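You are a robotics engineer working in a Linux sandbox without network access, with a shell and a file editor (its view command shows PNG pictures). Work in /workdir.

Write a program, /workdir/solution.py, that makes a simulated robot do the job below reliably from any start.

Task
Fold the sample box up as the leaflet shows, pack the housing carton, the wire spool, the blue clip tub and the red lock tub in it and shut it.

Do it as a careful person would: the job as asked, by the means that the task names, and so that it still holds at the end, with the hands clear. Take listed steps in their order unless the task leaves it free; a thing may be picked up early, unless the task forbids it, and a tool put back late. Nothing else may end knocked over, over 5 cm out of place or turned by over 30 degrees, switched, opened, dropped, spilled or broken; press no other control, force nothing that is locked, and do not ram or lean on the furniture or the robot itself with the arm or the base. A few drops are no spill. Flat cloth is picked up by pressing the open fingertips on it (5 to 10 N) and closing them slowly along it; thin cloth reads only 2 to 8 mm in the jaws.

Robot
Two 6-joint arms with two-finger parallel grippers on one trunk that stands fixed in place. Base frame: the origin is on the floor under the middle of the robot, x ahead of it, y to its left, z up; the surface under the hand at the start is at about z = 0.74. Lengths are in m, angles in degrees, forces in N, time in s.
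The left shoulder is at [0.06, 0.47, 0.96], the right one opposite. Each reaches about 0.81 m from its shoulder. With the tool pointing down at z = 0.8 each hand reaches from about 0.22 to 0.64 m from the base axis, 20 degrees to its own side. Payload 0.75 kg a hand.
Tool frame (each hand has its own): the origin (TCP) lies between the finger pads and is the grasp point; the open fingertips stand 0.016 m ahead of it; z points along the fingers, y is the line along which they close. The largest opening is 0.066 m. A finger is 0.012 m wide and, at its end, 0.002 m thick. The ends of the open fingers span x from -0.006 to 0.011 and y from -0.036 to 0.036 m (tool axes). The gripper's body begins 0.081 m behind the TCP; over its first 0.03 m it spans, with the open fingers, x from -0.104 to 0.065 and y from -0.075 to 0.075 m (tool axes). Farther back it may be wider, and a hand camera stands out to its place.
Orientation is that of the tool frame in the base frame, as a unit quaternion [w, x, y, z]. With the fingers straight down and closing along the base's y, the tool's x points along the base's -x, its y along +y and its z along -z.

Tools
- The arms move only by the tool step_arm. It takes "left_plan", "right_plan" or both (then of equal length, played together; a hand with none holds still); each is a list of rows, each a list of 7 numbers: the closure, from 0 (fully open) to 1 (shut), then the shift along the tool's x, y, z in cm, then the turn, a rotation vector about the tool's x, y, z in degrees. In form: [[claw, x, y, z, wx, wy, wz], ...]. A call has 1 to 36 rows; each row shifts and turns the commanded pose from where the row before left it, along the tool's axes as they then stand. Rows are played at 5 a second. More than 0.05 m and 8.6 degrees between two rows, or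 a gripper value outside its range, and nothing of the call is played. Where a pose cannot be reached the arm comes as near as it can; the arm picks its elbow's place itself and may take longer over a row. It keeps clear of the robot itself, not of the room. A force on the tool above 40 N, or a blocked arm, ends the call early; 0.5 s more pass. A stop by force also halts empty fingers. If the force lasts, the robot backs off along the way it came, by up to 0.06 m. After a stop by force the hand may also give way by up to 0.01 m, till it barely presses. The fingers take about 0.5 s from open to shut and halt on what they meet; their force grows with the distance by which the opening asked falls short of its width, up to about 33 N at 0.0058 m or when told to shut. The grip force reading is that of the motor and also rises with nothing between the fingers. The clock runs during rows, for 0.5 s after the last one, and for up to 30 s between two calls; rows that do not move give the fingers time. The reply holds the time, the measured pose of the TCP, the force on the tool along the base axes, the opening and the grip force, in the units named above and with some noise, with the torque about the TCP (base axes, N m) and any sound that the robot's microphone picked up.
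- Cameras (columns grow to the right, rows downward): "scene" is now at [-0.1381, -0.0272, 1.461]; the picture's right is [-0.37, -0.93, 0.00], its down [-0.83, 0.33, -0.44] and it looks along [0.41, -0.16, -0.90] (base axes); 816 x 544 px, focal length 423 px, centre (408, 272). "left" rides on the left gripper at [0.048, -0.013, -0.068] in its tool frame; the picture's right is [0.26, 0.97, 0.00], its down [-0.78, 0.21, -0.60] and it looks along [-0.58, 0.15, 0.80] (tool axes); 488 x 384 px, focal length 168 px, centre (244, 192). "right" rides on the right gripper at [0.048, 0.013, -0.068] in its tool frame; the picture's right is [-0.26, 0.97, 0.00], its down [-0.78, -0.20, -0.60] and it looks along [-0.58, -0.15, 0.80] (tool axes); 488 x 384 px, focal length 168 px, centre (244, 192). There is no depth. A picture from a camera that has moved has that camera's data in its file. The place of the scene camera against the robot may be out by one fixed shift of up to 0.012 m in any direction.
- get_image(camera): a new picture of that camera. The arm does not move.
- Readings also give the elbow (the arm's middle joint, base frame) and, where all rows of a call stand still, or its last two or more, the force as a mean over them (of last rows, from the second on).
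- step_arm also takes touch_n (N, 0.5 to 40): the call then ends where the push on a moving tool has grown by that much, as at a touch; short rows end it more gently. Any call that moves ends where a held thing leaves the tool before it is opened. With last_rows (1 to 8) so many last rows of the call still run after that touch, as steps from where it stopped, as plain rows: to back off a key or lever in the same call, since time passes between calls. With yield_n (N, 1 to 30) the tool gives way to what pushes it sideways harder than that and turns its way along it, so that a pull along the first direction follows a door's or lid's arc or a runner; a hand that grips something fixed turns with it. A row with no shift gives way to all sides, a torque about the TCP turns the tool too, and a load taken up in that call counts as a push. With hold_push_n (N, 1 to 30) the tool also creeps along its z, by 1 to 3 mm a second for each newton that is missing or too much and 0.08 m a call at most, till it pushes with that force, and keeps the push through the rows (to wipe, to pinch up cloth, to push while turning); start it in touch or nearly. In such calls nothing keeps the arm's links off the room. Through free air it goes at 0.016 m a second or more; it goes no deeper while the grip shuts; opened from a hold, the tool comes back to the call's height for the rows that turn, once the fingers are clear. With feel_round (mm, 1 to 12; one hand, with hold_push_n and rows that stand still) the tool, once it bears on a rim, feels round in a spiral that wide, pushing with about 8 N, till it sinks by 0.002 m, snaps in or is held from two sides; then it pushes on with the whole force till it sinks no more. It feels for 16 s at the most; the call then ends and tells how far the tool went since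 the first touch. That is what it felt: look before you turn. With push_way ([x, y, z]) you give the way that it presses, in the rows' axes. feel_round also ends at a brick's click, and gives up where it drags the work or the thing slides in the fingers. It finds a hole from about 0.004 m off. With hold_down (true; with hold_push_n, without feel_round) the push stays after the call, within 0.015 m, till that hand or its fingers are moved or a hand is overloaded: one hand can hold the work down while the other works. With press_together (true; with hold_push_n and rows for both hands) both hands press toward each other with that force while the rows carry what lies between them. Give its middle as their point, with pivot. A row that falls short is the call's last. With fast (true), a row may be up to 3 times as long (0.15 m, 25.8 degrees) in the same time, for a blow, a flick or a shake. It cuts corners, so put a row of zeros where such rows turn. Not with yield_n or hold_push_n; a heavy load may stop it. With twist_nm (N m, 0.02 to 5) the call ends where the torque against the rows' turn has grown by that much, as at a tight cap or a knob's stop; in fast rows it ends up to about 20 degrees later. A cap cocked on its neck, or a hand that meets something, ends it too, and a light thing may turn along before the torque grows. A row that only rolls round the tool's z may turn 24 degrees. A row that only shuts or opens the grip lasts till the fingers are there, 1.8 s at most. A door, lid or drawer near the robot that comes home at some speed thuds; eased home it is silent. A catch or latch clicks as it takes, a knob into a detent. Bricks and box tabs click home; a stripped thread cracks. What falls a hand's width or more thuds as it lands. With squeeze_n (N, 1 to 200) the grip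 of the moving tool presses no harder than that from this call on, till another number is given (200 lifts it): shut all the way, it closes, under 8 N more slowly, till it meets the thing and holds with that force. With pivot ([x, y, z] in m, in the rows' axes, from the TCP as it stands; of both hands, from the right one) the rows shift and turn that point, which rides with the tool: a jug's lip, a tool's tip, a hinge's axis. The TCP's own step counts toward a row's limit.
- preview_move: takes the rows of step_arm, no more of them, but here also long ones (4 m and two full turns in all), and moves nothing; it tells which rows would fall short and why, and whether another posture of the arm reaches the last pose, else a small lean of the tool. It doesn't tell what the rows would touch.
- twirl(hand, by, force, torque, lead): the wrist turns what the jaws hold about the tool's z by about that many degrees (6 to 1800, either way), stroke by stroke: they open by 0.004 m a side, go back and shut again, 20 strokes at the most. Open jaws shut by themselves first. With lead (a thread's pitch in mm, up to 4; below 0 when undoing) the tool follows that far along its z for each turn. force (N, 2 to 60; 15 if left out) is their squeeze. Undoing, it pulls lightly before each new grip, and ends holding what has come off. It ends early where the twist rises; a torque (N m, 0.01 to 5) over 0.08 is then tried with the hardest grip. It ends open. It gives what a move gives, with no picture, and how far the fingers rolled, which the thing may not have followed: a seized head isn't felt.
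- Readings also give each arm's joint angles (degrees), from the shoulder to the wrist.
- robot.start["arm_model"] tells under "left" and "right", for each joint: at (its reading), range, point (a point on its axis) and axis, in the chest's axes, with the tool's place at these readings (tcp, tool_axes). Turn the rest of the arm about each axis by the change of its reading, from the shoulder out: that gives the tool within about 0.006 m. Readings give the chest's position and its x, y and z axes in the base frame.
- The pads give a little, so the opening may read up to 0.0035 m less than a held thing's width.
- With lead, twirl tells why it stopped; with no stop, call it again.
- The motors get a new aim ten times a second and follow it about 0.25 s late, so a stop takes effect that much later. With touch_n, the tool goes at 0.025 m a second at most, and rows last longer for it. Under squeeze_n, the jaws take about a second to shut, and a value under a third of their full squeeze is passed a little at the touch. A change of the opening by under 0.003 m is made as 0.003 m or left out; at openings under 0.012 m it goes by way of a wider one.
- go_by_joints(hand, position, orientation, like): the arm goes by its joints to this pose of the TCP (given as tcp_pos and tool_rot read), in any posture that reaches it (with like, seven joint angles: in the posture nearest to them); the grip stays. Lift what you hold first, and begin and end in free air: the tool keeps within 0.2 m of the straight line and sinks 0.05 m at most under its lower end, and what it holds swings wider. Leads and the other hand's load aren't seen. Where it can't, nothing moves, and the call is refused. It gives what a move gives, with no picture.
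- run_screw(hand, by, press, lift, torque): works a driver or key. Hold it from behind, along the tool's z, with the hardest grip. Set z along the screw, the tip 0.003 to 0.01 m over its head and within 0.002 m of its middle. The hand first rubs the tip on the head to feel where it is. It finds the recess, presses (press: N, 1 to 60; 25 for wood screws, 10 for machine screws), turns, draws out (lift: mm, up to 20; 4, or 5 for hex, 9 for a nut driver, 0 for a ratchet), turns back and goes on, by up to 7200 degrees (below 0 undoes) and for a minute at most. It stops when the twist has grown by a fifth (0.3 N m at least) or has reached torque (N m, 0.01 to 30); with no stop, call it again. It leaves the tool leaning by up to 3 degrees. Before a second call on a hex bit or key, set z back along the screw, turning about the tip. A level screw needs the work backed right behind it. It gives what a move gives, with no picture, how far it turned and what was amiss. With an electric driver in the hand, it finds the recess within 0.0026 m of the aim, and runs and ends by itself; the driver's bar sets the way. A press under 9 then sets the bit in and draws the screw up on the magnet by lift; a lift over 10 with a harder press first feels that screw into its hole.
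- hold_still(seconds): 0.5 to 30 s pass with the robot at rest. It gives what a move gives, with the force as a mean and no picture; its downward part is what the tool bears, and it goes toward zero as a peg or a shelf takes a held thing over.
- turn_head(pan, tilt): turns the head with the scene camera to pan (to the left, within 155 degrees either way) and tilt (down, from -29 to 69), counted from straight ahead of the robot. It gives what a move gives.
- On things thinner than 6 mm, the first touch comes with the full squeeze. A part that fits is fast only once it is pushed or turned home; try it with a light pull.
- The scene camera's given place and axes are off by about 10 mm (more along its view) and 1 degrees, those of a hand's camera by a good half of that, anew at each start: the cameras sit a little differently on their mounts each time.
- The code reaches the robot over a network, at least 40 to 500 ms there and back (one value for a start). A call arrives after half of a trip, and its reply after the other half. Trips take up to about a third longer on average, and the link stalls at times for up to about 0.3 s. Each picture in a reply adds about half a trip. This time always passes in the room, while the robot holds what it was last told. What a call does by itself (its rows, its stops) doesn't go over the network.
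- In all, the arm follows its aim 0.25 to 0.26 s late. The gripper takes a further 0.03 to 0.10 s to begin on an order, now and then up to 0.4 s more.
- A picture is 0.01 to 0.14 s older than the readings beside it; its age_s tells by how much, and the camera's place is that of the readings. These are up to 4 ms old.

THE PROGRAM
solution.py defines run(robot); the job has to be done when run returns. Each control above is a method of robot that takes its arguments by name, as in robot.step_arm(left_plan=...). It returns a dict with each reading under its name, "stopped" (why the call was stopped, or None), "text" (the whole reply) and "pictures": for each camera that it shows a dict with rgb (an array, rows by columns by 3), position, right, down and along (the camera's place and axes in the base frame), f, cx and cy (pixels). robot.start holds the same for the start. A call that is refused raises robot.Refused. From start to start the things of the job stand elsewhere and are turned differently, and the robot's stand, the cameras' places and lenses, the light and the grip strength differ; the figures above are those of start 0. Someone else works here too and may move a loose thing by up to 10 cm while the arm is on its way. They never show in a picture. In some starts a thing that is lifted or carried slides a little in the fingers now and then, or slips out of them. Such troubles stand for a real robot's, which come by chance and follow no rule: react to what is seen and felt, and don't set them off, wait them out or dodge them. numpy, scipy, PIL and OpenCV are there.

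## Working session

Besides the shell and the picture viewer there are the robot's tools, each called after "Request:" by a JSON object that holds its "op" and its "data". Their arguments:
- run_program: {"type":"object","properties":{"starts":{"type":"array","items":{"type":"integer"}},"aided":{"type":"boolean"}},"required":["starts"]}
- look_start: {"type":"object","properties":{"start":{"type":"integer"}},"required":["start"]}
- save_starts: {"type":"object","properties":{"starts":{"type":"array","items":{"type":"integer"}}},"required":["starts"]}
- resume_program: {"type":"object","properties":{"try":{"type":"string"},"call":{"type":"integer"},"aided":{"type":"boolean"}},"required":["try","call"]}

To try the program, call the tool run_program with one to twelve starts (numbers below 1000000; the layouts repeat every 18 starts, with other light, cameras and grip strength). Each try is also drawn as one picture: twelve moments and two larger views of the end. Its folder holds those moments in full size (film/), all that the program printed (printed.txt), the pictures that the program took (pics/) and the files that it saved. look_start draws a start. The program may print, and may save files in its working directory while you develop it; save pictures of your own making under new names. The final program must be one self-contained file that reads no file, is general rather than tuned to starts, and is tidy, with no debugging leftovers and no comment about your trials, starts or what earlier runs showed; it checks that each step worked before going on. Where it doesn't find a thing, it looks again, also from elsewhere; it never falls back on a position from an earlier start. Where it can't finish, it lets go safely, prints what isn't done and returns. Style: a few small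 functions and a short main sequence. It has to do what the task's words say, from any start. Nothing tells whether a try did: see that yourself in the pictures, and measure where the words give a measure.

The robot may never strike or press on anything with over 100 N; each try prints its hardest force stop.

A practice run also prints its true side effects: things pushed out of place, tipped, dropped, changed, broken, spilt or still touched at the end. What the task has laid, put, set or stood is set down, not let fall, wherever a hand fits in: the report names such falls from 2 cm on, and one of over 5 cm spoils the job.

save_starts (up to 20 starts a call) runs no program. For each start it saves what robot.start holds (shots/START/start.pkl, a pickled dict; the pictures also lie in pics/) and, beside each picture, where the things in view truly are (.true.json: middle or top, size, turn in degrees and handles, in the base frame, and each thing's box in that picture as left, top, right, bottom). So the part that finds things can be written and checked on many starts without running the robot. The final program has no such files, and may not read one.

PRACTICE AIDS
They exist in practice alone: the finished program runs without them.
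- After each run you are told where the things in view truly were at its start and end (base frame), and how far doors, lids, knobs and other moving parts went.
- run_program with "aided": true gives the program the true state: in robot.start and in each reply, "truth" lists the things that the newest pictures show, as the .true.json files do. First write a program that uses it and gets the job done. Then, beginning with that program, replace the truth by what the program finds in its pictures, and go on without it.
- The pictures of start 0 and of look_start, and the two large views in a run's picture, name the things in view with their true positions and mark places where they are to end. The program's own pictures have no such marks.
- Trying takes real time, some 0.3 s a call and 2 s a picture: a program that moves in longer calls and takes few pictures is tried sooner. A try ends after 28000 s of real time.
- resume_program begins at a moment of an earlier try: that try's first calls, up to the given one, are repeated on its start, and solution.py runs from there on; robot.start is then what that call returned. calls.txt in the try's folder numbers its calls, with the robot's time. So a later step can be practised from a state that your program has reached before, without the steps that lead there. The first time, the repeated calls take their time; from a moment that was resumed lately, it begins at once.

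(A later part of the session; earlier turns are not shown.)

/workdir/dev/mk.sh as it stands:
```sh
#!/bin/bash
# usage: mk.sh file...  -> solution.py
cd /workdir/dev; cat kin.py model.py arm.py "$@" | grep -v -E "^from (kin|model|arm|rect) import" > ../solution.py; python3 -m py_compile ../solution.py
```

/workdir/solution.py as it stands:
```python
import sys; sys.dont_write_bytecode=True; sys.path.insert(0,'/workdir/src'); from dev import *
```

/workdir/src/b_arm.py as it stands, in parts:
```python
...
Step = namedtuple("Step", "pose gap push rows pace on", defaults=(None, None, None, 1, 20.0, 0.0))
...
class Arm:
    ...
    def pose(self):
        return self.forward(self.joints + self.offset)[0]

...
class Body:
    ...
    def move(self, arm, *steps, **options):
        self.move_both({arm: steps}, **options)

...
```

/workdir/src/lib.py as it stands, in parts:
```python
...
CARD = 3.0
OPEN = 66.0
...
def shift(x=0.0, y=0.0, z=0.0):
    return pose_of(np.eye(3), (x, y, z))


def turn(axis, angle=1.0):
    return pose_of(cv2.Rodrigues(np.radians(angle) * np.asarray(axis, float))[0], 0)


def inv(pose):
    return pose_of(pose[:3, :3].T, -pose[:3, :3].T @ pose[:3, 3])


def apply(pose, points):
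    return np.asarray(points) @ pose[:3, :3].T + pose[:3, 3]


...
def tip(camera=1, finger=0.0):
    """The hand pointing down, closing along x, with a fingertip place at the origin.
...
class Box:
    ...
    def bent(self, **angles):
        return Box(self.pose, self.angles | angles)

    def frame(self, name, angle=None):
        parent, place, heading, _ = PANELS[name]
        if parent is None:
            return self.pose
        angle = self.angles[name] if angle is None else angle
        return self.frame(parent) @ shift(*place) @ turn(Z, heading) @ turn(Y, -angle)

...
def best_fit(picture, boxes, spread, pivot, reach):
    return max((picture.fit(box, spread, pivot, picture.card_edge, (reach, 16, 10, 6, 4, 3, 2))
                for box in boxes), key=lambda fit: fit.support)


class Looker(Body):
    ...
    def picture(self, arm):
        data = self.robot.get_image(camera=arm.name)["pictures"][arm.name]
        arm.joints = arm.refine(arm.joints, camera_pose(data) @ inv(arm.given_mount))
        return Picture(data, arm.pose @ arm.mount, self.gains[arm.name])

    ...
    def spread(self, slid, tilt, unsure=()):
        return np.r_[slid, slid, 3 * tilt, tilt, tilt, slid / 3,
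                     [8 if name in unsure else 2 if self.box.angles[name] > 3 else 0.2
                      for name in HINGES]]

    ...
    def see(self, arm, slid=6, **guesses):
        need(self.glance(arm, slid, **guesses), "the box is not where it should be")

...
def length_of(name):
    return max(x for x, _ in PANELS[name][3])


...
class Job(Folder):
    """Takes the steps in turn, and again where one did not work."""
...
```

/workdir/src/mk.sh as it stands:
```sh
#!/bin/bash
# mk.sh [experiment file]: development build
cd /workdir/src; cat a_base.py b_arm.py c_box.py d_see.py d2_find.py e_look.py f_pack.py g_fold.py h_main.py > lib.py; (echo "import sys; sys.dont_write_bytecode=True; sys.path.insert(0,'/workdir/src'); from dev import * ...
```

Request:
{"op": "run_program", "data": {"starts": [17,4,11], "aided": true}}

```text
start 17: the program ran to its end; ended at 469 s after 209 calls; force stops 0; side effects: sample box inner is still touched; picture: runs/049_start17/film.png
truly, at the start (base frame, m): sample box middle [0.405, -0.088, 0.741], turned -167.0 degrees; housing carton middle [0.526, 0.156, 0.751], turned 96.0 degrees; sample box inside top [0.406, -0.09, 0.743], turned -167.0 degrees; wire spool middle [0.642, 0.203, 0.751], turned 96.0 degrees; blue clip tub middle [0.338, 0.178, 0.751], turned 103.0 degrees; red lock tub middle [0.302, 0.339, 0.751], turned -3.0 degrees; sample box right side middle [0.298, -0.113, 0.741], turned to 0.0 degrees (shut 90.0, open 0.0); sample box front wall middle [0.381, 0.014, 0.741], turned to -0.0 degrees (shut 90.0, open 0.0); sample box right front ear middle [0.274, -0.009, 0.741], turned to -0.0 degrees (shut 90.0, open 0.0); sample box wall top middle [0.375, 0.041, 0.741],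 turned to -0.0 degrees (shut 90.0, open 0.0); sample box inner wall middle [0.369, 0.066, 0.741], turned to 0.0 degrees (shut 90.0, open 0.0); sample box back wall middle [0.43, -0.19, 0.741], turned to -0.0 degrees (shut 90.0, open 0.0); sample box right back ear middle [0.323, -0.215, 0.741], turned to 0.0 degrees (shut 90.0, open 0.0); sample box left side middle [0.513, -0.063, 0.741], turned to 0.0 degrees (shut 90.0, open 0.0); sample box left front ear middle [0.488, 0.042, 0.741], turned to -0.0 degrees (shut 90.0, open 0.0); black lead plug middle [0.467, 0.406, 0.746], turned -90.0 degrees
truly, at the end (base frame, m): sample box middle [0.342, -0.029, 0.742], turned 178.0 degrees; housing carton middle [0.526, 0.156, 0.751], turned 96.0 degrees; sample box inside top [0.342, -0.031, 0.743], turned 178.0 degrees; wire spool middle [0.642, 0.203, 0.751], turned 96.0 degrees; blue clip tub middle [0.335, 0.262, 0.751], turned 112.0 degrees; red lock tub middle [0.302, 0.339, 0.751], turned -3.0 degrees; sample box inner wall middle [0.346, 0.129, 0.741], turned to 0.2 degrees (shut 90.0, open 0.0); sample box right back ear middle [0.275, -0.108, 0.769], turned to 85.6 degrees (shut 90.0, open 0.0); sample box wall top middle [0.346, 0.103, 0.741], turned to -0.2 degrees (shut 90.0, open 0.0); sample box front wall middle [0.345, 0.076, 0.741], turned to -0.0 degrees (shut 90.0, open 0.0); sample box back wall middle [0.339, -0.134, 0.741], turned to -0.0 degrees (shut 90.0, open 0.0); sample box right front ear middle [0.282, 0.054, 0.77], turned to 83.1 degrees (shut 90.0, open 0.0); sample box left front ear middle [0.408, 0.05, 0.771], turned to 84.2 degrees (shut 90.0, open 0.0); sample box right lid wing middle [0.236, -0.235, 0.742], turned to 0.4 degrees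 (shut 90.0, open 0.0); sample box right side middle [0.252, -0.027, 0.765], turned to 80.4 degrees (shut 90.0, open 0.0); sample box lid middle [0.336, -0.234, 0.741], turned to 0.0 degrees (shut 90.0, open 0.0)
truly, parts that move: sample box right side turns from 90 (shut) to 0 (open) degrees: 0 at the start, 0 to 135.8 on the way, 80.4 at the end; sample box front wall turns from 90 (shut) to 0 (open) degrees: -0 at the start, -2.7 to 0.5 on the way, -0 at the end; sample box right front ear turns from 90 (shut) to 0 (open) degrees: -0 at the start, -1.8 to 145.5 on the way, 83.1 at the end; sample box wall top turns from 90 (shut) to 0 (open) degrees: -0 at the start, -0.2 to 0.9 on the way, -0.2 at the end; sample box inner wall turns from 90 (shut) to 0 (open) degrees: 0 at the start, 0 to 1.9 on the way, 0.2 at the end; sample box back wall turns from 90 (shut) to 0 (open) degrees: -0 at the start, -0.9 to 0.5 on the way, -0 at the end; sample box right back ear turns from 90 (shut) to 0 (open) degrees: 0 at the start, -1.9 to 146.4 on the way, 85.6 at the end; sample box left side turns from 90 (shut) to 0 (open) degrees: 0 at the start, 0 to 131.3 on the way, 77.2 at the end
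171 fold in the back ears : the near back ear does not stay folded
190 fold in the back ears : the right hand lost the card
209 fold in the back ears : the right hand lost the card
failed 6 enough

start 4: the program ran to its end; ended at 444 s after 193 calls; force stops 0; side effects: sample box lid is still touched; picture: runs/049_start4/film.png
truly, at the start (base frame, m): sample box middle [0.421, -0.126, 0.741], turned 159.0 degrees; housing carton middle [0.322, 0.191, 0.751], turned 9.0 degrees; sample box inside top [0.42, -0.128, 0.743], turned 159.0 degrees; wire spool middle [0.37, 0.294, 0.751], turned -61.0 degrees; blue clip tub middle [0.543, 0.116, 0.751], turned 141.0 degrees; red lock tub middle [0.508, 0.218, 0.751], turned 77.0 degrees; sample box right side middle [0.318, -0.086, 0.741], turned to 0.0 degrees (shut 90.0, open 0.0); sample box right front ear middle [0.358, 0.014, 0.741], turned to -0.0 degrees (shut 90.0, open 0.0); sample box front wall middle [0.459, -0.028, 0.741], turned to -0.0 degrees (shut 90.0, open 0.0); sample box right back ear middle [0.28, -0.184, 0.741], turned to 0.0 degrees (shut 90.0, open 0.0); sample box wall top middle [0.469, -0.003, 0.741], turned to -0.0 degrees (shut 90.0, open 0.0); sample box back wall middle [0.383, -0.224, 0.741], turned to -0.0 degrees (shut 90.0, open 0.0); sample box inner wall middle [0.479, 0.021, 0.741], turned to 0.0 degrees (shut 90.0, open 0.0); sample box left side middle [0.524, -0.167, 0.741], turned to 0.0 degrees (shut 90.0, open 0.0); sample box left front ear middle [0.563, -0.067, 0.741], turned to -0.0 degrees (shut 90.0, open 0.0); sample box right lid wing middle [0.252, -0.284, 0.741], turned to 0.0 degrees (shut 90.0, open 0.0)
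truly, at the end (base frame, m): sample box middle [0.343, -0.033, 0.742], turned -180.0 degrees; housing carton middle [0.313, 0.255, 0.751], turned -41.0 degrees; sample box inside top [0.343, -0.035, 0.743], turned -180.0 degrees; wire spool middle [0.37, 0.294, 0.751], turned -61.0 degrees; blue clip tub middle [0.543, 0.116, 0.751], turned 141.0 degrees; red lock tub middle [0.508, 0.218, 0.751], turned 77.0 degrees; sample box lid middle [0.344, -0.239, 0.741], turned to 0.4 degrees (shut 90.0, open 0.0); sample box left front ear middle [0.405, 0.049, 0.77], turned to 83.5 degrees (shut 90.0, open 0.0); sample box front wall middle [0.342, 0.072, 0.742], turned to 0.2 degrees (shut 90.0, open 0.0); sample box lid flap middle [0.345, -0.334, 0.742], turned to 0.2 degrees (shut 90.0, open 0.0); sample box wall top middle [0.342, 0.099, 0.742], turned to -0.0 degrees (shut 90.0, open 0.0); sample box right lid wing middle [0.244, -0.242, 0.742], turned to 0.3 degrees (shut 90.0, open 0.0); sample box back wall middle [0.344, -0.139, 0.742], turned to -0.5 degrees (shut 90.0, open 0.0); sample box left lid wing middle [0.444, -0.241, 0.742], turned to 0.2 degrees (shut 90.0, open 0.0); sample box inner wall middle [0.342, 0.125, 0.742], turned to -0.0 degrees (shut 90.0, open 0.0); sample box left side middle [0.434, -0.033, 0.765], turned to 80.0 degrees (shut 90.0, open 0.0)
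truly, parts that move: sample box right side turns from 90 (shut) to 0 (open) degrees: 0 at the start, 0 to 136.5 on the way, 80.7 at the end; sample box right front ear turns from 90 (shut) to 0 (open) degrees: -0 at the start, -2.8 to 144.5 on the way, 82.2 at the end; sample box front wall turns from 90 (shut) to 0 (open) degrees: -0 at the start, -0 to 0.7 on the way, 0.2 at the end; sample box right back ear turns from 90 (shut) to 0 (open) degrees: 0 at the start, -2.9 to 0.3 on the way, -1.1 at the end; sample box wall top turns from 90 (shut) to 0 (open) degrees: -0 at the start, -0 to -0 on the way, -0 at the end; sample box back wall turns from 90 (shut) to 0 (open) degrees: -0 at the start, -2.7 to 0.6 on the way, -0.5 at the end; sample box inner wall turns from 90 (shut) to 0 (open) degrees: 0 at the start, 0 to 0 on the way, -0 at the end; sample box left side turns from 90 (shut) to 0 (open) degrees: 0 at the start, 0 to 135.6 on the way, 80 at the end
155 fold in the front ears : the near front ear does not stay folded
174 fold in the front ears : the left hand lost the card
193 fold in the front ears : the left hand lost the card
failed 5 enough

start 11: the program ran to its end; ended at 523 s after 215 calls; force stops 0; side effects: none; picture: runs/049_start11/film.png
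truly, at the start (base frame, m): sample box middle [0.38, -0.273, 0.741], turned 149.0 degrees; housing carton middle [0.543, 0.16, 0.751], turned 7.0 degrees; sample box inside top [0.379, -0.275, 0.743], turned 149.0 degrees; wire spool middle [0.308, 0.141, 0.751], turned -15.0 degrees; blue clip tub middle [0.362, 0.002, 0.751], turned 57.0 degrees; red lock tub middle [0.276, -0.046, 0.751], turned -47.0 degrees; sample box right front ear middle [0.34, -0.125, 0.741], turned to -0.0 degrees (shut 90.0, open 0.0); sample box right side middle [0.285, -0.217, 0.741], turned to 0.0 degrees (shut 90.0, open 0.0); sample box front wall middle [0.434, -0.183, 0.741], turned to -0.0 degrees (shut 90.0, open 0.0); sample box inner wall middle [0.461, -0.137, 0.741], turned to 0.0 degrees (shut 90.0, open 0.0); sample box wall top middle [0.448, -0.16, 0.741], turned to -0.0 degrees (shut 90.0, open 0.0); black lead plug middle [0.417, 0.256, 0.746], turned -90.0 degrees; sample box back wall middle [0.327, -0.364, 0.741], turned to -0.0 degrees (shut 90.0, open 0.0); sample box right back ear middle [0.232, -0.308, 0.741], turned to 0.0 degrees (shut 90.0, open 0.0); sample box left side middle [0.475, -0.329, 0.741], turned to 0.0 degrees (shut 90.0, open 0.0); black test lead middle [0.298, 0.279, 0.743]
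truly, at the end (base frame, m): sample box middle [0.387, -0.298, 0.741], turned 138.0 degrees; housing carton middle [0.543, 0.16, 0.751], turned 7.0 degrees; sample box inside top [0.386, -0.299, 0.743], turned 138.0 degrees; wire spool middle [0.461, 0.159, 0.751], turned -1.0 degrees; blue clip tub middle [0.576, 0.089, 0.751], turned 78.0 degrees; red lock tub middle [0.499, 0.088, 0.751], turned -21.0 degrees; sample box left side middle [0.469, -0.372, 0.742], turned to 0.0 degrees (shut 90.0, open 0.0); sample box left back ear middle [0.398, -0.449, 0.742], turned to 0.6 degrees (shut 90.0, open 0.0); sample box back wall middle [0.316, -0.376, 0.741], turned to 0.0 degrees (shut 90.0, open 0.0); sample box left front ear middle [0.541, -0.292, 0.742], turned to 0.4 degrees (shut 90.0, open 0.0); sample box left lid wing middle [0.321, -0.519, 0.742], turned to 0.1 degrees (shut 90.0, open 0.0); sample box front wall middle [0.458, -0.22, 0.742], turned to 0.1 degrees (shut 90.0, open 0.0); sample box lid middle [0.249, -0.45, 0.742], turned to -0.0 degrees (shut 90.0, open 0.0); sample box wall top middle [0.476, -0.2, 0.742], turned to -0.0 degrees (shut 90.0, open 0.0); sample box right side middle [0.305, -0.224, 0.742], turned to 0.3 degrees (shut 90.0, open 0.0); sample box right back ear middle [0.235, -0.302, 0.742], turned to 0.3 degrees (shut 90.0, open 0.0)
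truly, parts that move: sample box right front ear turns from 90 (shut) to 0 (open) degrees: -0 at the start, -0 to 0.3 on the way, 0.3 at the end; sample box right side turns from 90 (shut) to 0 (open) degrees: 0 at the start, 0 to 0.3 on the way, 0.3 at the end; sample box front wall turns from 90 (shut) to 0 (open) degrees: -0 at the start, -0 to 0.3 on the way, 0.1 at the end; sample box inner wall turns from 90 (shut) to 0 (open) degrees: 0 at the start, 0 to 0 on the way, -0 at the end; sample box wall top turns from 90 (shut) to 0 (open) degrees: -0 at the start, -0 to -0 on the way, -0 at the end; sample box back wall turns from 90 (shut) to 0 (open) degrees: -0 at the start, -0 to 0.2 on the way, 0 at the end; sample box right back ear turns from 90 (shut) to 0 (open) degrees: 0 at the start, 0 to 0.3 on the way, 0.3 at the end; sample box left side turns from 90 (shut) to 0 (open) degrees: 0 at the start, 0 to 11 on the way, 0 at the end
102 fold up the far side : the far side would not come up
154 fold up the far side : the far side would not come up
215 fold up the far side : the far side would not come up
failed 2 enough
```

```bash
cd /workdir; sed -n '/===== 2/,$p' runs/049_start17/out.txt | cut -c1-200
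```

```text
33 ===== 2 fold up the far side 54
34 fit scene s0.97 -1.3,-6.6,0.9 0.1,-0.1,0.1
34 pick l bct 340,171 -> 340,255
36 pick l -5,269,70 e -0,2,-0 g66/0 F7 
37 part bct s0.93 4.0,-7.0 
38 pick l -3,269,5 e 0,2,-1 g66/0 F4 
39 pick l -3,269,4 e 0,2,-2 g41/30 F7 bct@=338,179,0
39 lean 0,0
40 move_par l 13,351,30 e -1,2,-1 g41/30 F5 bct@=334,262,26
41 move_par l 14,350,4 e -0,2,-0 g41/30 F12 bct@=335,262,0
42 move_par l 14,350,84 e 1,2,-1 g66/0 F7 
45 slide r -1,-53,71 e 0,-1,-0 g66/0 F5 
46 fit r s0.89 -0.7,-6.5,-0.0 0.1,0.2,0.1
47 slide r -9,-47,89 e -1,0,-2 g66/0 F8 @=356,-86,15
49 fit scene s0.97 -1.6,-5.6,1.1 -0.1,-0.0,-0.2
51 fold_sid r 109,-62,44 e -1,-1,-1 g66/0 F7 
52 fit r s0.93 -1.8,-6.2,-0.2 0.1,0.2,-0.1
53 flip r 111,-63,-1 e 0,-1,-1 g55/0 F24 
54 flip r 108,-63,-1 e 1,-2,-1 g49/10 F24 @=359,-85,15
55 flip r 107,-63,4 e -1,-2,-0 g49/10 F21 fs=12
56 flip r 108,-63,8 e -3,-3,-0 g46/8 F20 fs=20 @=356,-85,14
57 flip r 107,-63,12 e -5,-3,-0 r 1,1,-2 g44/10 F17 fs=32 @=353,-85,13
58 flip r 122,-61,50 e -1,-2,-1 g60/0 F21 fs=10 @=352,-85,13
59 fit r s0.92 -1.0,-7.2,0.2 0.1,0.1,-0.1
60 flip r 110,-63,-1 e -1,-1,-1 g57/0 F20 
61 flip r 107,-63,-1 e -1,-1,-1 g51/5 F21 @=355,-85,13
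62 flip r 107,-64,9 e -3,-2,-1 g44/6 F10 fs=29 @=350,-86,13
63 flip r 102,-62,17 e -2,-3,0 r 2,1,-2 g44/6 F17 fs=51 @=350,-85,11
64 flip r 119,-60,50 e 0,-2,-1 g59/0 F19 fs=22
65 fit r s0.93 -0.9,-6.3,0.1 0.1,0.1,-0.0
66 flip r 112,-63,-1 e 1,-1,-1 g55/0 F22 
67 flip r 105,-64,-1 e 1,-1,-1 g44/6 F22 @=356,-84,12
68 flip r 104,-64,9 e -3,-2,-1 g40/7 F17 fs=47 @=353,-84,11
69 flip r 99,-61,15 e -3,-2,-0 g38/8 F17 fs=70 @=354,-84,10
70 flip r 115,-62,49 e -1,-2,-2 g54/0 F20 fs=35 @=353,-84,10
71 fit r s0.91 -1.2,-6.0,0.0 0.0,0.1,-0.5
72 take_wal r 92,-62,18 e -2,0,-3 g4/6 F24 fs=71 @=347,-85,10(0, 1)
74 roll r 75,-59,11 e -1,-1,-1 g4/4 F7 fs=131 @=350,-87,9
75 roll r 88,-60,16 e -1,-1,-2 g2/32 F21 fs=79 @=352,-87,10
76 carry r 90,-60,15 e -0,-1,-3 g2/33 F26 @=397,-76,0
77 release r 102,-60,76 e 1,-1,-1 g60/0 F9 fs=77
78 fit r s0.82 -0.2,-8.2,0.8 0.0,0.3,-0.3
78 ===== 3 fold up the near side 169
80 fit scene s0.95 0.3,-8.2,1.0 0.2,-0.1,0.0
82 fold_sid r -112,-54,45 e -1,-1,-0 g66/0 F6 
83 fit r s0.92 -0.9,-6.1,-0.2 0.2,0.2,-0.0
84 flip r -114,-53,0 e -1,-2,-0 g56/0 F29 
85 flip r -109,-53,-0 e -1,-2,-0 g46/10 F26 @=392,-76,0
86 flip r -108,-53,5 e 1,-2,-0 g46/10 F21 ns=12
87 flip r -108,-53,8 e 0,-2,-1 g46/9 F26 ns=20 @=393,-76,0
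88 flip r -106,-52,12 e 1,-3,-1 r -1,-2,2 g45/10 F30 ns=32 @=393,-76,1
89 flip r -119,-50,50 e -1,0,-2 g61/0 F13 ns=11 @=393,-75,1
90 fit r s0.91 -0.6,-5.4,-0.3 0.2,0.2,-0.5
91 flip r -114,-51,0 e -1,-2,0 g55/0 F22 
92 flip r -109,-52,0 e -1,-2,0 g45/7 F20 @=389,-75,1
93 flip r -107,-52,9 e 1,-2,-1 g44/9 F23 ns=35
94 flip r -102,-52,16 e 1,-3,-0 r -1,-3,2 g43/6 F29 ns=57
95 flip r -117,-51,49 e -1,-0,-2 g60/0 F14 ns=26 @=388,-74,1
96 fit r s0.92 -0.1,-5.9,-0.2 0.2,0.2,-0.2
97 flip r -114,-51,0 e -2,-1,0 g56/0 F24 
98 flip r -106,-52,0 e 1,-2,0 g40/7 F23 ns=24 @=383,-74,1
99 flip r -104,-52,9 e 1,-2,-0 r -0,-2,1 g39/6 F23 ns=48
100 flip r -99,-53,15 e 1,-2,-0 r -1,-2,2 g38/7 F30 ns=71
101 flip r -114,-50,49 e -1,0,-2 g54/0 F14 ns=34
102 fit r s0.91 -0.5,-5.0,-0.1 0.1,0.2,0.2
103 take_wal r -92,-49,27 e 4,2,7 g2/33 F5 ns=78 @=389,-73,1
105 roll r -65,-50,19 e 2,-1,-0 g2/33 F13 ns=136 nfe=-2 nbe=-2 @=383,-75,1
106 roll r -90,-50,28 e 1,-1,1 g2/33 F13 ns=80
107 carry r -90,-48,28 e 1,-0,1 g2/33 F11 @=337,-27,0
108 release r -102,-48,86 e -1,0,-1 g60/0 F8 
109 fit r s0.79 1.2,-4.6,0.2 0.1,0.0,-0.3
109 ===== 4 measure the box again 250
111 fit scene s0.95 0.6,-6.6,2.0 0.1,-0.2,-0.1
112 fit scene s0.96 -0.8,-6.7,4.5 0.5,-0.1,0.1
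114 fit r s0.83 1.2,-5.5,0.7 0.1,0.2,-0.3
116 fit r s0.89 1.3,-5.9,1.2 -0.1,0.0,-0.1
118 fit r s0.93 1.9,-4.3,0.5 0.0,0.5,-0.3
120 fit r s0.88 1.0,-4.6,0.5 0.0,0.2,-0.1
123 fit l s0.88 2.2,-6.0,0.6 -0.3,-0.0,-0.2
125 fit l s0.84 1.5,-4.6,0.6 -0.1,-0.1,-0.3
127 fit l s0.89 1.6,-5.1,-1.0 -0.2,0.2,-0.5
129 fit l s0.93 1.9,-4.1,-0.5 -0.2,-0.2,-0.3
131 left [ 0.2  0.1 -0.2  1.2 -1.6 -2.3] [-6.   2.4  8.4  0.2 -0.9 -0.4]
131 right [ 0.6  0.5 -0.3 -3.5  0.5  1.5] [-1.3 -1.6 -3.8  0.2  0.3  0.5]
131 ===== 5 fold in the front ears 294
132 fit scene s0.96 1.2,-4.3,0.5 0.1,-0.0,-0.1
134 pin r 1,-205,81 e -0,-1,-0 g60/0 F7 
135 fit r s0.89 0.2,-5.4,0.2 0.0,0.1,0.0
136 pin r -2,-207,0 e -2,-2,-1 g0/26 F20 
138 grasp l 91,105,83 e -0,-0,-1 g40/0 F6 
139 fit l s0.87 2.3,-4.1,-0.0 0.0,0.0,-0.2
140 grasp l 89,108,21 e -1,1,-3 g2/33 F9 fs=87
142 roll l 70,46,23 e -2,-0,-2 g2/33 F15 ffe=145
143 roll l 56,77,23 e -2,0,-3 g2/33 F22 ffe=84
144 release l 62,78,85 e 1,1,-1 g60/0 F9 fs=78
145 fit l s0.82 1.7,-4.1,-0.2 -0.0,-0.0,-0.2
147 grasp l -88,108,81 e 1,1,-2 g40/0 F6 
148 fit l s0.76 1.4,-4.6,0.2 -0.1,-0.0,-0.1
149 grasp l -86,109,21 e 1,3,-3 g2/33 F8 ns=87 nfe=0
151 roll l -67,46,24 e 1,-0,-1 g2/33 F10 nfe=146 @=337,-27,0(2, 0)
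152 roll l -52,78,23 e 2,2,-3 g2/33 F17 nfe=83 @=337,-27,0
153 release l -60,76,85 e -3,-1,-1 g60/0 F8 ns=80
154 fit l s0.83 1.1,-4.3,-0.4 -0.1,0.1,-0.1
155 unpin r 0,-206,100 e -0,-1,-1 g0/26 F8 
155 ===== 6 fold in the back ears 358
158 fit scene s0.96 0.9,-4.0,0.1 -0.3,0.0,-0.3
160 pin l 2,157,82 e -0,1,0 g60/0 F6 
161 fit l s0.81 2.5,-5.6,0.3 0.0,0.1,0.2 nfe=79/83
162 pin l 0,155,1 e -2,1,-1 g0/24 F19 
164 grasp r -88,-119,85 e -0,-2,1 g40/0 F7 
165 fit r s0.81 0.5,-4.9,0.0 -0.0,0.1,0.0 nfe=79/83
166 grasp r -87,-118,22 e 0,-2,-2 g2/33 F4 ns=86 nbe=0
168 roll r -66,-50,26 e 1,4,1 g2/33 F3 nbe=146 front=-3 inner=2 @=335,-28,-0(2, 0)
169 roll r -51,-86,25 e 2,-0,-0 g2/33 F19 nbe=84
170 release r -56,-85,86 e -1,0,0 g60/0 F8 ns=80 front=-1 @=335,-28,-0
171 fit r s0.91 0.9,-4.0,1.0 0.2,0.2,-0.6 nfe=79/83 nbe=45/83
171 TROUBLE the near back ear does not stay folded fold_ear<fold_ears<<lambda><attempt
171 LET GO
172 release l -3,155,61 e -2,-0,-1 g60/0 F8 inner=0 @=338,-28,-1
173 let_go l -3,155,129 e -1,-1,-3 g60/0 F7 
174 release r -61,-86,146 e -1,1,0 g60/0 F7 
175 let_go r -61,-89,214 e -1,-2,-2 g60/0 F7 
178 fit scene s0.95 1.3,-4.1,0.2 -0.2,0.0,-0.4 nfe=79/83 nbe=45/83
180 fit r s0.91 2.0,-4.2,0.8 0.0,0.0,-0.3 nbe=35/83
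182 fit scene s0.96 1.2,-3.8,-0.1 -0.3,0.0,-0.5 nbe=35/83
184 pin l 3,157,83 e 0,1,1 g60/0 F6 
185 fit l s0.80 3.1,-5.7,0.1 0.0,0.1,0.1 nfe=78/83 nbe=35/83
186 pin l -0,156,1 e -3,2,-1 g0/23 F19 
188 grasp r -69,-112,85 e 0,-1,0 g40/0 F6 
189 fit r s0.84 1.4,-4.9,-0.2 0.1,0.1,-0.2 nfe=78/83 nbe=35/83
190 grasp r -69,-113,22 e -1,-3,-3 g0/26 F2 nbe=86
190 TROUBLE the right hand lost the card holds<grasp<fold_ear<fold_ears
190 LET GO
191 release l -4,154,63 e -0,-1,1 g60/0 F8 @=342,-29,-2
192 let_go l -4,155,130 e -0,-1,-2 g60/0 F7 
193 release r -74,-110,85 e -1,-0,0 g60/0 F9 
194 let_go r -74,-110,154 e -1,0,-0 g60/0 F7 
197 fit scene s0.95 1.7,-4.2,-0.5 -0.2,0.1,-0.0 nfe=78/83 nbe=35/86
199 fit r s0.92 1.9,-4.3,0.4 0.0,0.0,0.1 nfe=78/83 nbe=34/86
201 fit scene s0.95 1.0,-4.7,0.2 0.1,0.0,0.3 nfe=78/83 nbe=34/86
203 pin l 0,155,81 e 0,-0,-0 g60/0 F7 
204 fit l s0.81 3.1,-5.7,0.2 0.0,0.1,0.6 nfe=78/83 nbe=34/86
205 pin l -0,157,1 e -2,3,-1 g0/25 F19 
207 grasp r -68,-112,85 e 0,-0,-0 g40/0 F5 
208 fit r s0.85 1.8,-5.4,-0.1 0.1,0.1,0.2 nfe=78/83 nbe=34/86
209 grasp r -67,-114,23 e -0,-2,-2 g0/26 F4 
209 TROUBLE the right hand lost the card holds<grasp<fold_ear<fold_ears
```

```bash
cd /workdir; awk '$1>=58 && $1<=103' runs/049_start11/out.txt | cut -c1-200;  awk '$1>=135 && $1<=160' runs/049_start4/out.txt | cut -c1-200
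```

```text
58 move_par l -10,408,85 e 0,2,-0 g66/0 F8 bct@=576,89,0
61 fold_sid r 112,-63,44 e -1,-1,-1 g66/0 F4 
62 fit r s0.93 4.7,-7.2,-0.6 0.1,0.2,-0.5
63 flip r 115,-64,-3 e 1,-1,-1 g56/2 F27 @=381,-274,-31
64 flip r 112,-65,-3 e -1,-0,-1 g50/13 F27 @=382,-275,-30
65 flip r 105,-64,1 e -6,-3,-3 g24/1 F10 @=383,-277,-31
66 flip r 107,-63,49 e 1,-0,-1 g40/0 F7 @=382,-277,-30
67 fit r s0.91 5.1,-7.0,0.0 0.1,0.1,-1.4
68 flip r 115,-66,-2 e -1,-2,-2 g56/0 F23 
69 flip r 112,-64,-2 e -2,-1,-2 g50/12 F27 @=383,-279,-30
70 flip r 107,-65,1 e -6,-3,-3 g26/1 F9 @=383,-279,-31
71 flip r 109,-61,50 e -0,-0,-1 g41/0 F8 @=383,-280,-31
72 fit r s0.92 4.6,-6.7,-0.1 0.1,0.1,-0.8
73 flip r 115,-65,-3 e -1,-1,-2 g56/0 F23 
74 flip r 112,-65,-3 e -2,-1,-2 g50/12 F27 @=385,-281,-31
75 flip r 103,-67,1 e -6,-5,-4 g21/1 F4 @=386,-283,-31
76 flip r 105,-62,51 e -0,-0,-1 g36/0 F7 @=384,-282,-31
77 fit r s0.91 5.2,-6.4,-0.0 0.1,0.0,-1.2
78 flip r 114,-66,-3 e -2,-2,-2 g56/0 F22 @=385,-282,-31
79 flip r 112,-66,-3 e -2,-2,-2 g50/12 F24 @=386,-283,-31
80 flip r 104,-64,1 e -7,-4,-4 g22/0 F8 @=387,-285,-32
81 flip r 104,-60,50 e -0,0,-1 g37/0 F8 @=388,-286,-32
82 fit r s0.91 4.3,-7.2,-0.3 0.1,0.0,-0.5
83 flip r 114,-65,-3 e -1,-2,-2 g56/0 F21 
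84 flip r 111,-66,-3 e -2,-1,-2 g50/12 F25 @=389,-287,-31
85 flip r 103,-65,1 e -6,-4,-4 g18/0 F8 @=390,-290,-32
86 flip r 101,-61,50 e -1,-0,-1 g34/0 F8 @=389,-290,-32
87 fit r s0.90 4.7,-6.6,-0.3 0.0,-0.0,-0.9
88 flip r 115,-65,-3 e -1,-2,-3 g56/0 F23 
89 flip r 112,-64,-3 e -2,-1,-2 g51/13 F25 @=390,-291,-32
90 flip r 106,-65,1 e -6,-4,-4 g26/0 F6 @=390,-292,-33
91 flip r 110,-60,50 e -0,0,-1 g43/0 F8 @=388,-291,-33
92 fit r s0.89 4.5,-7.5,-0.2 0.0,0.0,-0.6
93 flip r 114,-64,-3 e -2,-2,-2 g56/0 F21 @=388,-292,-33
94 flip r 111,-66,-3 e -2,-1,-2 g51/12 F24 @=389,-293,-32
95 flip r 106,-66,1 e -7,-4,-3 g26/0 F7 @=388,-293,-33
96 flip r 110,-62,50 e -1,-1,-1 g42/0 F8 @=385,-292,-33
97 fit r s0.92 5.3,-6.9,-0.1 0.1,0.1,-1.1
98 flip r 113,-66,-2 e -2,-2,-2 g56/0 F22 @=386,-293,-33
99 flip r 112,-65,-2 e -2,-2,-2 g50/12 F25 @=387,-294,-33
100 flip r 106,-64,1 e -7,-4,-4 g24/0 F5 @=386,-295,-34
101 flip r 112,-62,50 e -1,0,-1 g40/0 F8 @=383,-291,-34
102 fit r s0.92 4.8,-7.3,-0.1 0.1,0.0,-0.6
102 TROUBLE the far side would not come up fold_side<<lambda><attempt
102 LET GO
103 release r 112,-63,111 e -1,-1,-0 g60/0 F7 
135 pin r -4,-200,82 e 0,-1,0 g60/0 F7 
136 fit r s0.91 -1.2,-0.2,0.3 -0.1,0.0,-0.7 ns=75/80
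137 pin r -6,-203,2 e -2,-3,-0 g0/26 F21 
139 grasp l 90,109,82 e -1,-0,-2 g40/0 F5 
140 fit l s0.72 -0.4,-1.5,0.4 0.1,0.1,-0.5 ns=75/80
141 grasp l 88,110,20 e -2,1,-4 g2/33 F5 fs=87 ffe=1 @=340,-33,-0
143 roll l 69,50,23 e -1,1,-2 g2/33 F14 fs=83 ffe=143 @=340,-33,-0(0, 1)
144 roll l 56,80,23 e -0,1,-3 g2/33 F26 fs=85 ffe=85 @=340,-33,-0
145 release l 62,80,86 e 2,1,1 g60/0 F14 fs=80
146 fit l s0.81 0.2,-0.2,0.6 0.1,0.0,-0.4 ns=75/80
148 grasp l -89,112,84 e 0,0,-1 g40/0 F4 
149 fit l s0.75 -0.6,1.3,0.4 0.1,-0.0,-0.3
150 grasp l -88,115,22 e 0,3,-2 g2/33 F7 ns=87
152 roll l -67,50,26 e 2,-3,1 g2/33 F5 nfe=144 back=-3 lid=3 @=340,-33,-0(2, 0)
153 roll l -53,84,25 e 3,1,-1 g2/33 F19 nfe=82 lid=1 @=340,-33,-0
154 release l -60,82,88 e -2,-1,2 g60/0 F6 ns=81 back=-1
155 fit l s0.82 -0.6,1.2,0.1 0.2,-0.0,-0.4 ns=77/81 nfe=0/82
155 TROUBLE the near front ear does not stay folded fold_ear<fold_ears<<lambda><attempt
155 LET GO
156 release l -63,82,148 e -2,-1,2 g60/0 F6 
157 let_go l -64,83,215 e -3,0,-1 g60/0 F7 
158 release r -3,-200,61 e -1,-1,-1 g60/0 F8 @=340,-34,-0
159 let_go r -3,-200,130 e -0,-1,-2 g60/0 F9 
```

```bash
cd /workdir; cat dev/ov.py; grep -E "left \[|right \[|fingers" runs/049_start11/out.txt runs/049_start4/out.txt; awk '$1>=40 && $1<=112' runs/049_start4/out.txt | grep -E "flip|fit r|take_w" | cut -c1-120; python3 - <<'E'
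import cv2,numpy as np,glob
L=[glob.glob(f'/workdir/runs/049_start17/pics/{n}_*t.png')[0] for n in (171,180)]+[glob.glob(f'/workdir/runs/049_start4/pics/{n}_*t.png')[0] for n in (155,146)]
I=[cv2.resize(cv2.imread(f),None,fx=1.7,fy=1.7,interpolation=cv2.INTER_CUBIC) for f in L]
cv2.imwrite('/workdir/v/a.png',np.vstack([np.hstack(I[:2]),np.hstack(I[2:])]))
E
```

```text
import sys,glob,pickle,json; sys.dont_write_bytecode=True; sys.path.insert(0,'/workdir/src')
from dev import *
from PIL import Image
def load(run,n):
    R=sorted(glob.glob(f'/workdir/runs/{run}*'))[-1]
    ds=sorted(glob.glob(R+'/d/*.pkl'),key=lambda f:int(os.path.basename(f).split('_')[0]))
    ps=[f for f in sorted(glob.glob(R+'/pics/*.png'),key=lambda f:int(os.path.basename(f).split('_')[0])) if 'scene' not in f and '/000_' not in f]
    ps=ps[-len(ds):]
    out=[]
    for d,p in zip(ds,ps):
        k=int(os.path.basename(d).split('_')[0])
        if n is not None and k not in n: continue
        D=pickle.load(open(d,'rb')); j=json.load(open(p[:-3]+'json')); j['rgb']=np.array(Image.open(p).convert('RGB'))
        out.append((k,Picture(j,D['pose'],D['gains']),D,j))
    return out
def draw(pic,j,box,sc=2,col=(0,255,0),im=None):
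    if im is None:
        im=cv2.resize((255*(j['rgb'][...,::-1]/255.)**.75).astype('u1'),None,fx=sc,fy=sc,interpolation=cv2.INTER_CUBIC)
    e=box.edges(pic.pose[:3,3])
    for u,v in (pic.project(e.points)+.5)*sc-.5: cv2.circle(im,(int(round(u)),int(round(v))),1,col,-1)
    return im
if __name__=='__main__':
    ims=[]
    for k,pic,D,j in load(sys.argv[1],[int(a) for a in sys.argv[2:]] or None):
        im=draw(pic,j,Box(shift(0,-5)@D['truth'].pose,D['truth'].angles)); cv2.putText(im,str(k),(4,16),0,.55,(0,255,255),2); ims.append(im)
    cv2.imwrite('/workdir/v/a.png',np.hstack(ims))
runs/049_start11/out.txt:31 fingers s0.73 1.4,0.3,1.6,-0.2,-0.1,0.1
runs/049_start11/out.txt:31 fingers s0.76 0.5,1.2,-0.6,0.3,-0.0,-0.0
runs/049_start11/out.txt:31 left [ 0.9  0.9 -1.1  0.3 -3.2  2.6] [ 7.6 -4.3 -5.3 -0.6  1.   0. ]
runs/049_start11/out.txt:31 right [ 0.4  0.5 -0.2 -4.8  1.1 -1.3] [-5.5 -6.3  4.  -0.1 -0.1  0.2]
runs/049_start4/out.txt:31 fingers s0.77 1.1,-0.8,-1.2,-0.2,-0.1,0.1
runs/049_start4/out.txt:31 fingers s0.88 1.0,0.4,-0.1,0.3,-0.1,-0.2
runs/049_start4/out.txt:31 left [-0.  -0.5  0.6  1.  -0.7 -2.2] [ 6.  -1.4  4.   0.7 -0.1 -0.1]
runs/049_start4/out.txt:31 right [-1.2 -0.4  0.4  3.5  0.2  0.9] [-2.8  0.6  5.3 -0.4 -0.4  0.3]
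runs/049_start4/out.txt:132 left [-0.  -0.4  0.5  0.9 -0.7 -2.2] [ 6.  -1.5  4.1  0.7 -0.2 -0.2]
runs/049_start4/out.txt:132 right [-1.2 -0.5  0.5  3.5  0.2  0.9] [-2.6  0.6  5.2 -0.4 -0.4  0.3]
46 fit r s0.86 -2.0,1.2,0.0 -0.1,-0.0,-0.7
47 flip r 110,-56,0 e 1,-1,0 g57/0 F29 
48 flip r 107,-55,0 e 1,-0,-0 g49/10 F28 @=423,-129,-20
49 flip r 107,-55,5 e -1,-1,-0 g49/10 F20 fs=12 @=423,-128,-21
50 flip r 107,-55,8 e -4,-3,-0 r 1,1,-2 g46/8 F11 fs=20 @=421,-127,-22
51 flip r 98,-57,9 e -9,-4,-4 r 2,3,-3 g28/0 F11 fs=5 @=421,-126,-22
52 flip r 112,-51,51 e 0,-1,-1 g44/0 F17 @=419,-126,-23
53 fit r s0.90 -1.7,1.6,0.3 -0.1,0.0,0.2
54 flip r 110,-53,0 e -1,-0,0 g56/0 F29 
55 flip r 107,-55,0 e 0,-0,-0 g49/10 F26 @=422,-127,-22
56 flip r 106,-54,5 e -1,-1,-0 g49/9 F19 fs=16 @=422,-127,-23
57 flip r 106,-55,8 e -4,-3,-1 r 1,2,-2 g44/9 F13 fs=24 @=420,-125,-24
58 flip r 105,-56,12 e -4,-4,-1 r 1,2,-3 g44/10 F16 fs=36 @=419,-123,-25
59 flip r 122,-54,51 e -0,-2,-1 g60/0 F17 fs=13 @=417,-121,-25
60 fit r s0.91 -2.2,0.9,0.1 -0.0,0.0,0.0
61 flip r 110,-56,0 e 0,-2,0 g56/0 F23 
62 flip r 106,-56,0 e 0,-2,0 g47/6 F23 @=421,-123,-25
63 flip r 105,-57,10 e -1,-2,-0 r 1,1,-2 g43/9 F17 fs=37 @=419,-121,-25
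64 flip r 100,-57,17 e -0,-2,0 r 1,2,-2 g43/8 F21 fs=59
65 flip r 115,-54,51 e -1,-0,-1 g58/0 F18 fs=27 @=417,-121,-25
66 fit r s0.90 -2.2,1.7,0.0 0.1,-0.0,-0.7
67 flip r 109,-55,0 e 0,-1,0 g55/0 F20 
68 flip r 102,-56,0 e -1,0,0 g41/9 F20 @=423,-122,-25
69 flip r 101,-56,9 e -3,-1,-0 r 1,2,-2 g36/8 F15 fs=55 @=421,-121,-26
70 flip r 96,-56,15 e -1,-1,0 r 2,3,-2 g35/6 F23 fs=78
71 flip r 111,-55,50 e -1,-1,-2 g52/0 F18 fs=38 @=420,-121,-26
72 fit r s0.88 -2.2,1.1,-0.2 0.0,-0.0,-0.5
73 take_wal r 87,-55,18 e -1,-1,-3 g2/33 F12 fs=80 @=420,-120,-27
79 fit r s0.82 -2.0,1.9,0.6 -0.1,0.2,0.2
84 fit r s0.93 -2.2,1.9,-0.7 -0.1,0.2,0.2
85 flip r -116,-44,-0 e -2,-1,0 g56/0 F31 
86 flip r -111,-44,0 e 1,-1,0 g46/10 F25 @=398,-86,-1
87 flip r -110,-45,5 e -1,-1,0 g45/10 F22 ns=12 @=397,-86,-1
88 flip r -110,-44,8 e -1,-1,0 g45/10 F25 ns=20 @=398,-86,-1
89 flip r -109,-42,13 e -0,-1,0 r -1,-2,1 g44/10 F32 ns=32 @=398,-86,-0
90 flip r -119,-44,50 e -0,-1,-2 g61/0 F16 ns=11 @=399,-86,-1
91 fit r s0.92 -1.7,1.4,-0.6 0.0,0.2,0.4
92 flip r -115,-45,-0 e -2,-1,0 g58/0 F25 
93 flip r -110,-45,-0 e 0,-1,0 g47/6 F21 @=396,-86,-1
94 flip r -108,-45,10 e 1,-1,0 g46/6 F22 ns=36
95 flip r -103,-43,18 e 0,-1,0 r -1,-2,1 g44/6 F30 ns=58 @=396,-86,-0
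96 flip r -117,-43,49 e 0,-1,-2 g60/0 F16 ns=27
97 fit r s0.92 -2.0,1.5,-0.9 0.0,0.2,-0.5
98 flip r -115,-43,-0 e -1,-1,0 g57/0 F22 
99 flip r -107,-45,0 e 2,-1,1 g41/9 F20 @=391,-87,-1
100 flip r -105,-45,9 e 1,-1,0 g38/6 F25 ns=54
101 flip r -100,-45,15 e -0,-1,1 r -1,-2,2 g36/5 F33 ns=76
102 flip r -111,-44,49 e 0,-0,-2 g53/0 F15 ns=37 @=390,-87,-1
103 fit r s0.89 -1.6,1.3,-0.9 0.1,0.2,0.4
104 take_wal r -94,-43,26 e 4,3,6 g2/34 F4 ns=78 @=398,-86,-1
110 fit r s0.84 -2.0,0.7,-0.8 -0.2,0.2,-0.4 ns=75/80Traceback (most recent call last):
  File "<stdin>", line 2, in <module>
IndexError: list index out of range
```

View /workdir/v/a.png

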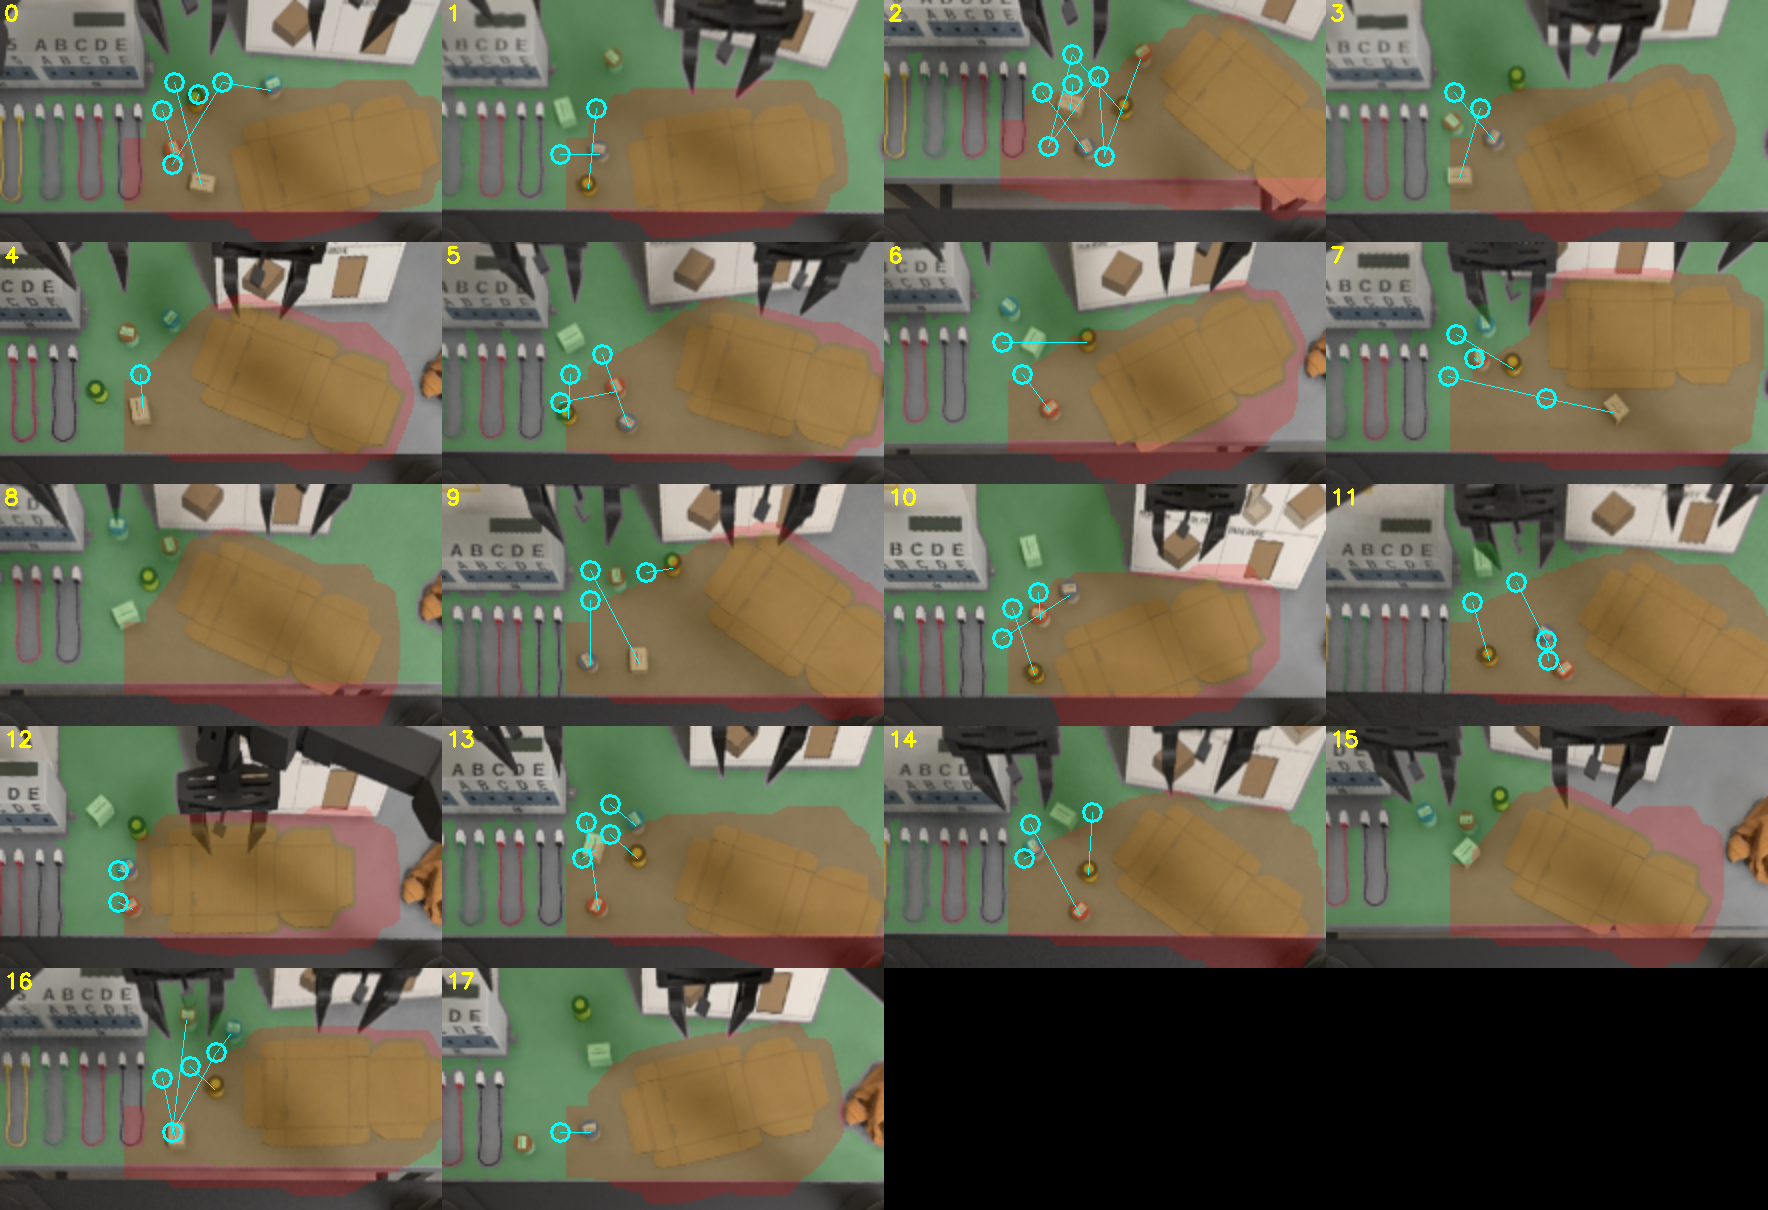

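```bash
cd /workdir; cat > /tmp/e.py <<'E'
def flip(self, arm, name, along, camera, lean0=-3.2, on0=.2, press=17, squeeze=12, rolls=(8,13), x0=-2.5,extra=3):
    gap = min(OPEN, length_of(name) + 9)
    def hand(x, z, lean, gap):
        crease = self.box.frame(name, 0) @ shift(x, along, z + CARD / 2)
        return crease @ turn(Y, -lean) @ tip(camera, -gap / 2)
    def rel(tag):
        P=Job.picture(self,arm); f=best_fit(P,[self.box.bent(**{name:self.truth.angles[name]})],np.r_[3,3,3,1.5,1.5,1.5,self.spread(0,0,[name])[6:]],arm.pose[:3,3],12)
        o=[]
        for B in (self.box,f.model):
            T=inv(B.frame(name,0))@arm.pose
            o+=['|',fm(apply(T,(3.4,-camera*arm.opening/2,16))[[0,2]],1),fm(apply(T,(3.4,camera*arm.opening/2,16))[[0,2]],1)]
        print(tag,f's{f.support:.2f}',*o,f'a{self.truth.angles[name]:.1f} g{arm.opening:.1f}/{arm.grip:.0f}',fm(self.reply['right_contact_force']))
    print('--',lean0,on0,press,squeeze)
    self.move(arm, Step(hand(x0, 0, lean0, gap), gap, pace=9), Step(push=press + extra, on=-camera * gap *on0, rows=2)); rel('down')
    self.move(arm, Step(gap=0), Step(rows=2), squeeze_n=squeeze); rel('sq')
    x,_,z = apply(inv(self.box.frame(name, 0)) @ arm.pose, (0, -camera * arm.opening / 2, 16)); z-=1.5
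    for lean in rolls:
        self.move(arm, Step(hand(x, z, lean, arm.opening), push=press, on=-0.45 * camera * arm.opening, rows=3)); rel(lean)
        if arm.opening < 38: break
    arm.gap = gap = arm.opening
    self.move(arm, Step(push=4, rows=2), Step(hand(x, 4, lean, gap + 6), gap + 6, push=0, rows=2), Step(hand(x, 8, lean, gap + 16), gap + 16, rows=2), Step(hand(x, 50, 0, gap + 16)), squeeze_n=200)
    self.see(arm)
def run(robot):
    D=Dev(robot,resume='049_start11'); a=D.right
    D.see(a)
    for k in [{},dict(lean0=-5,on0=0),dict(lean0=-6.5,on0=0),dict(lean0=-5,on0=0,squeeze=9)]:
        flip(D,a,'far side',-55,-1,**k)
E
bash src/mk.sh /tmp/e.py
```

```text
(no output)
```

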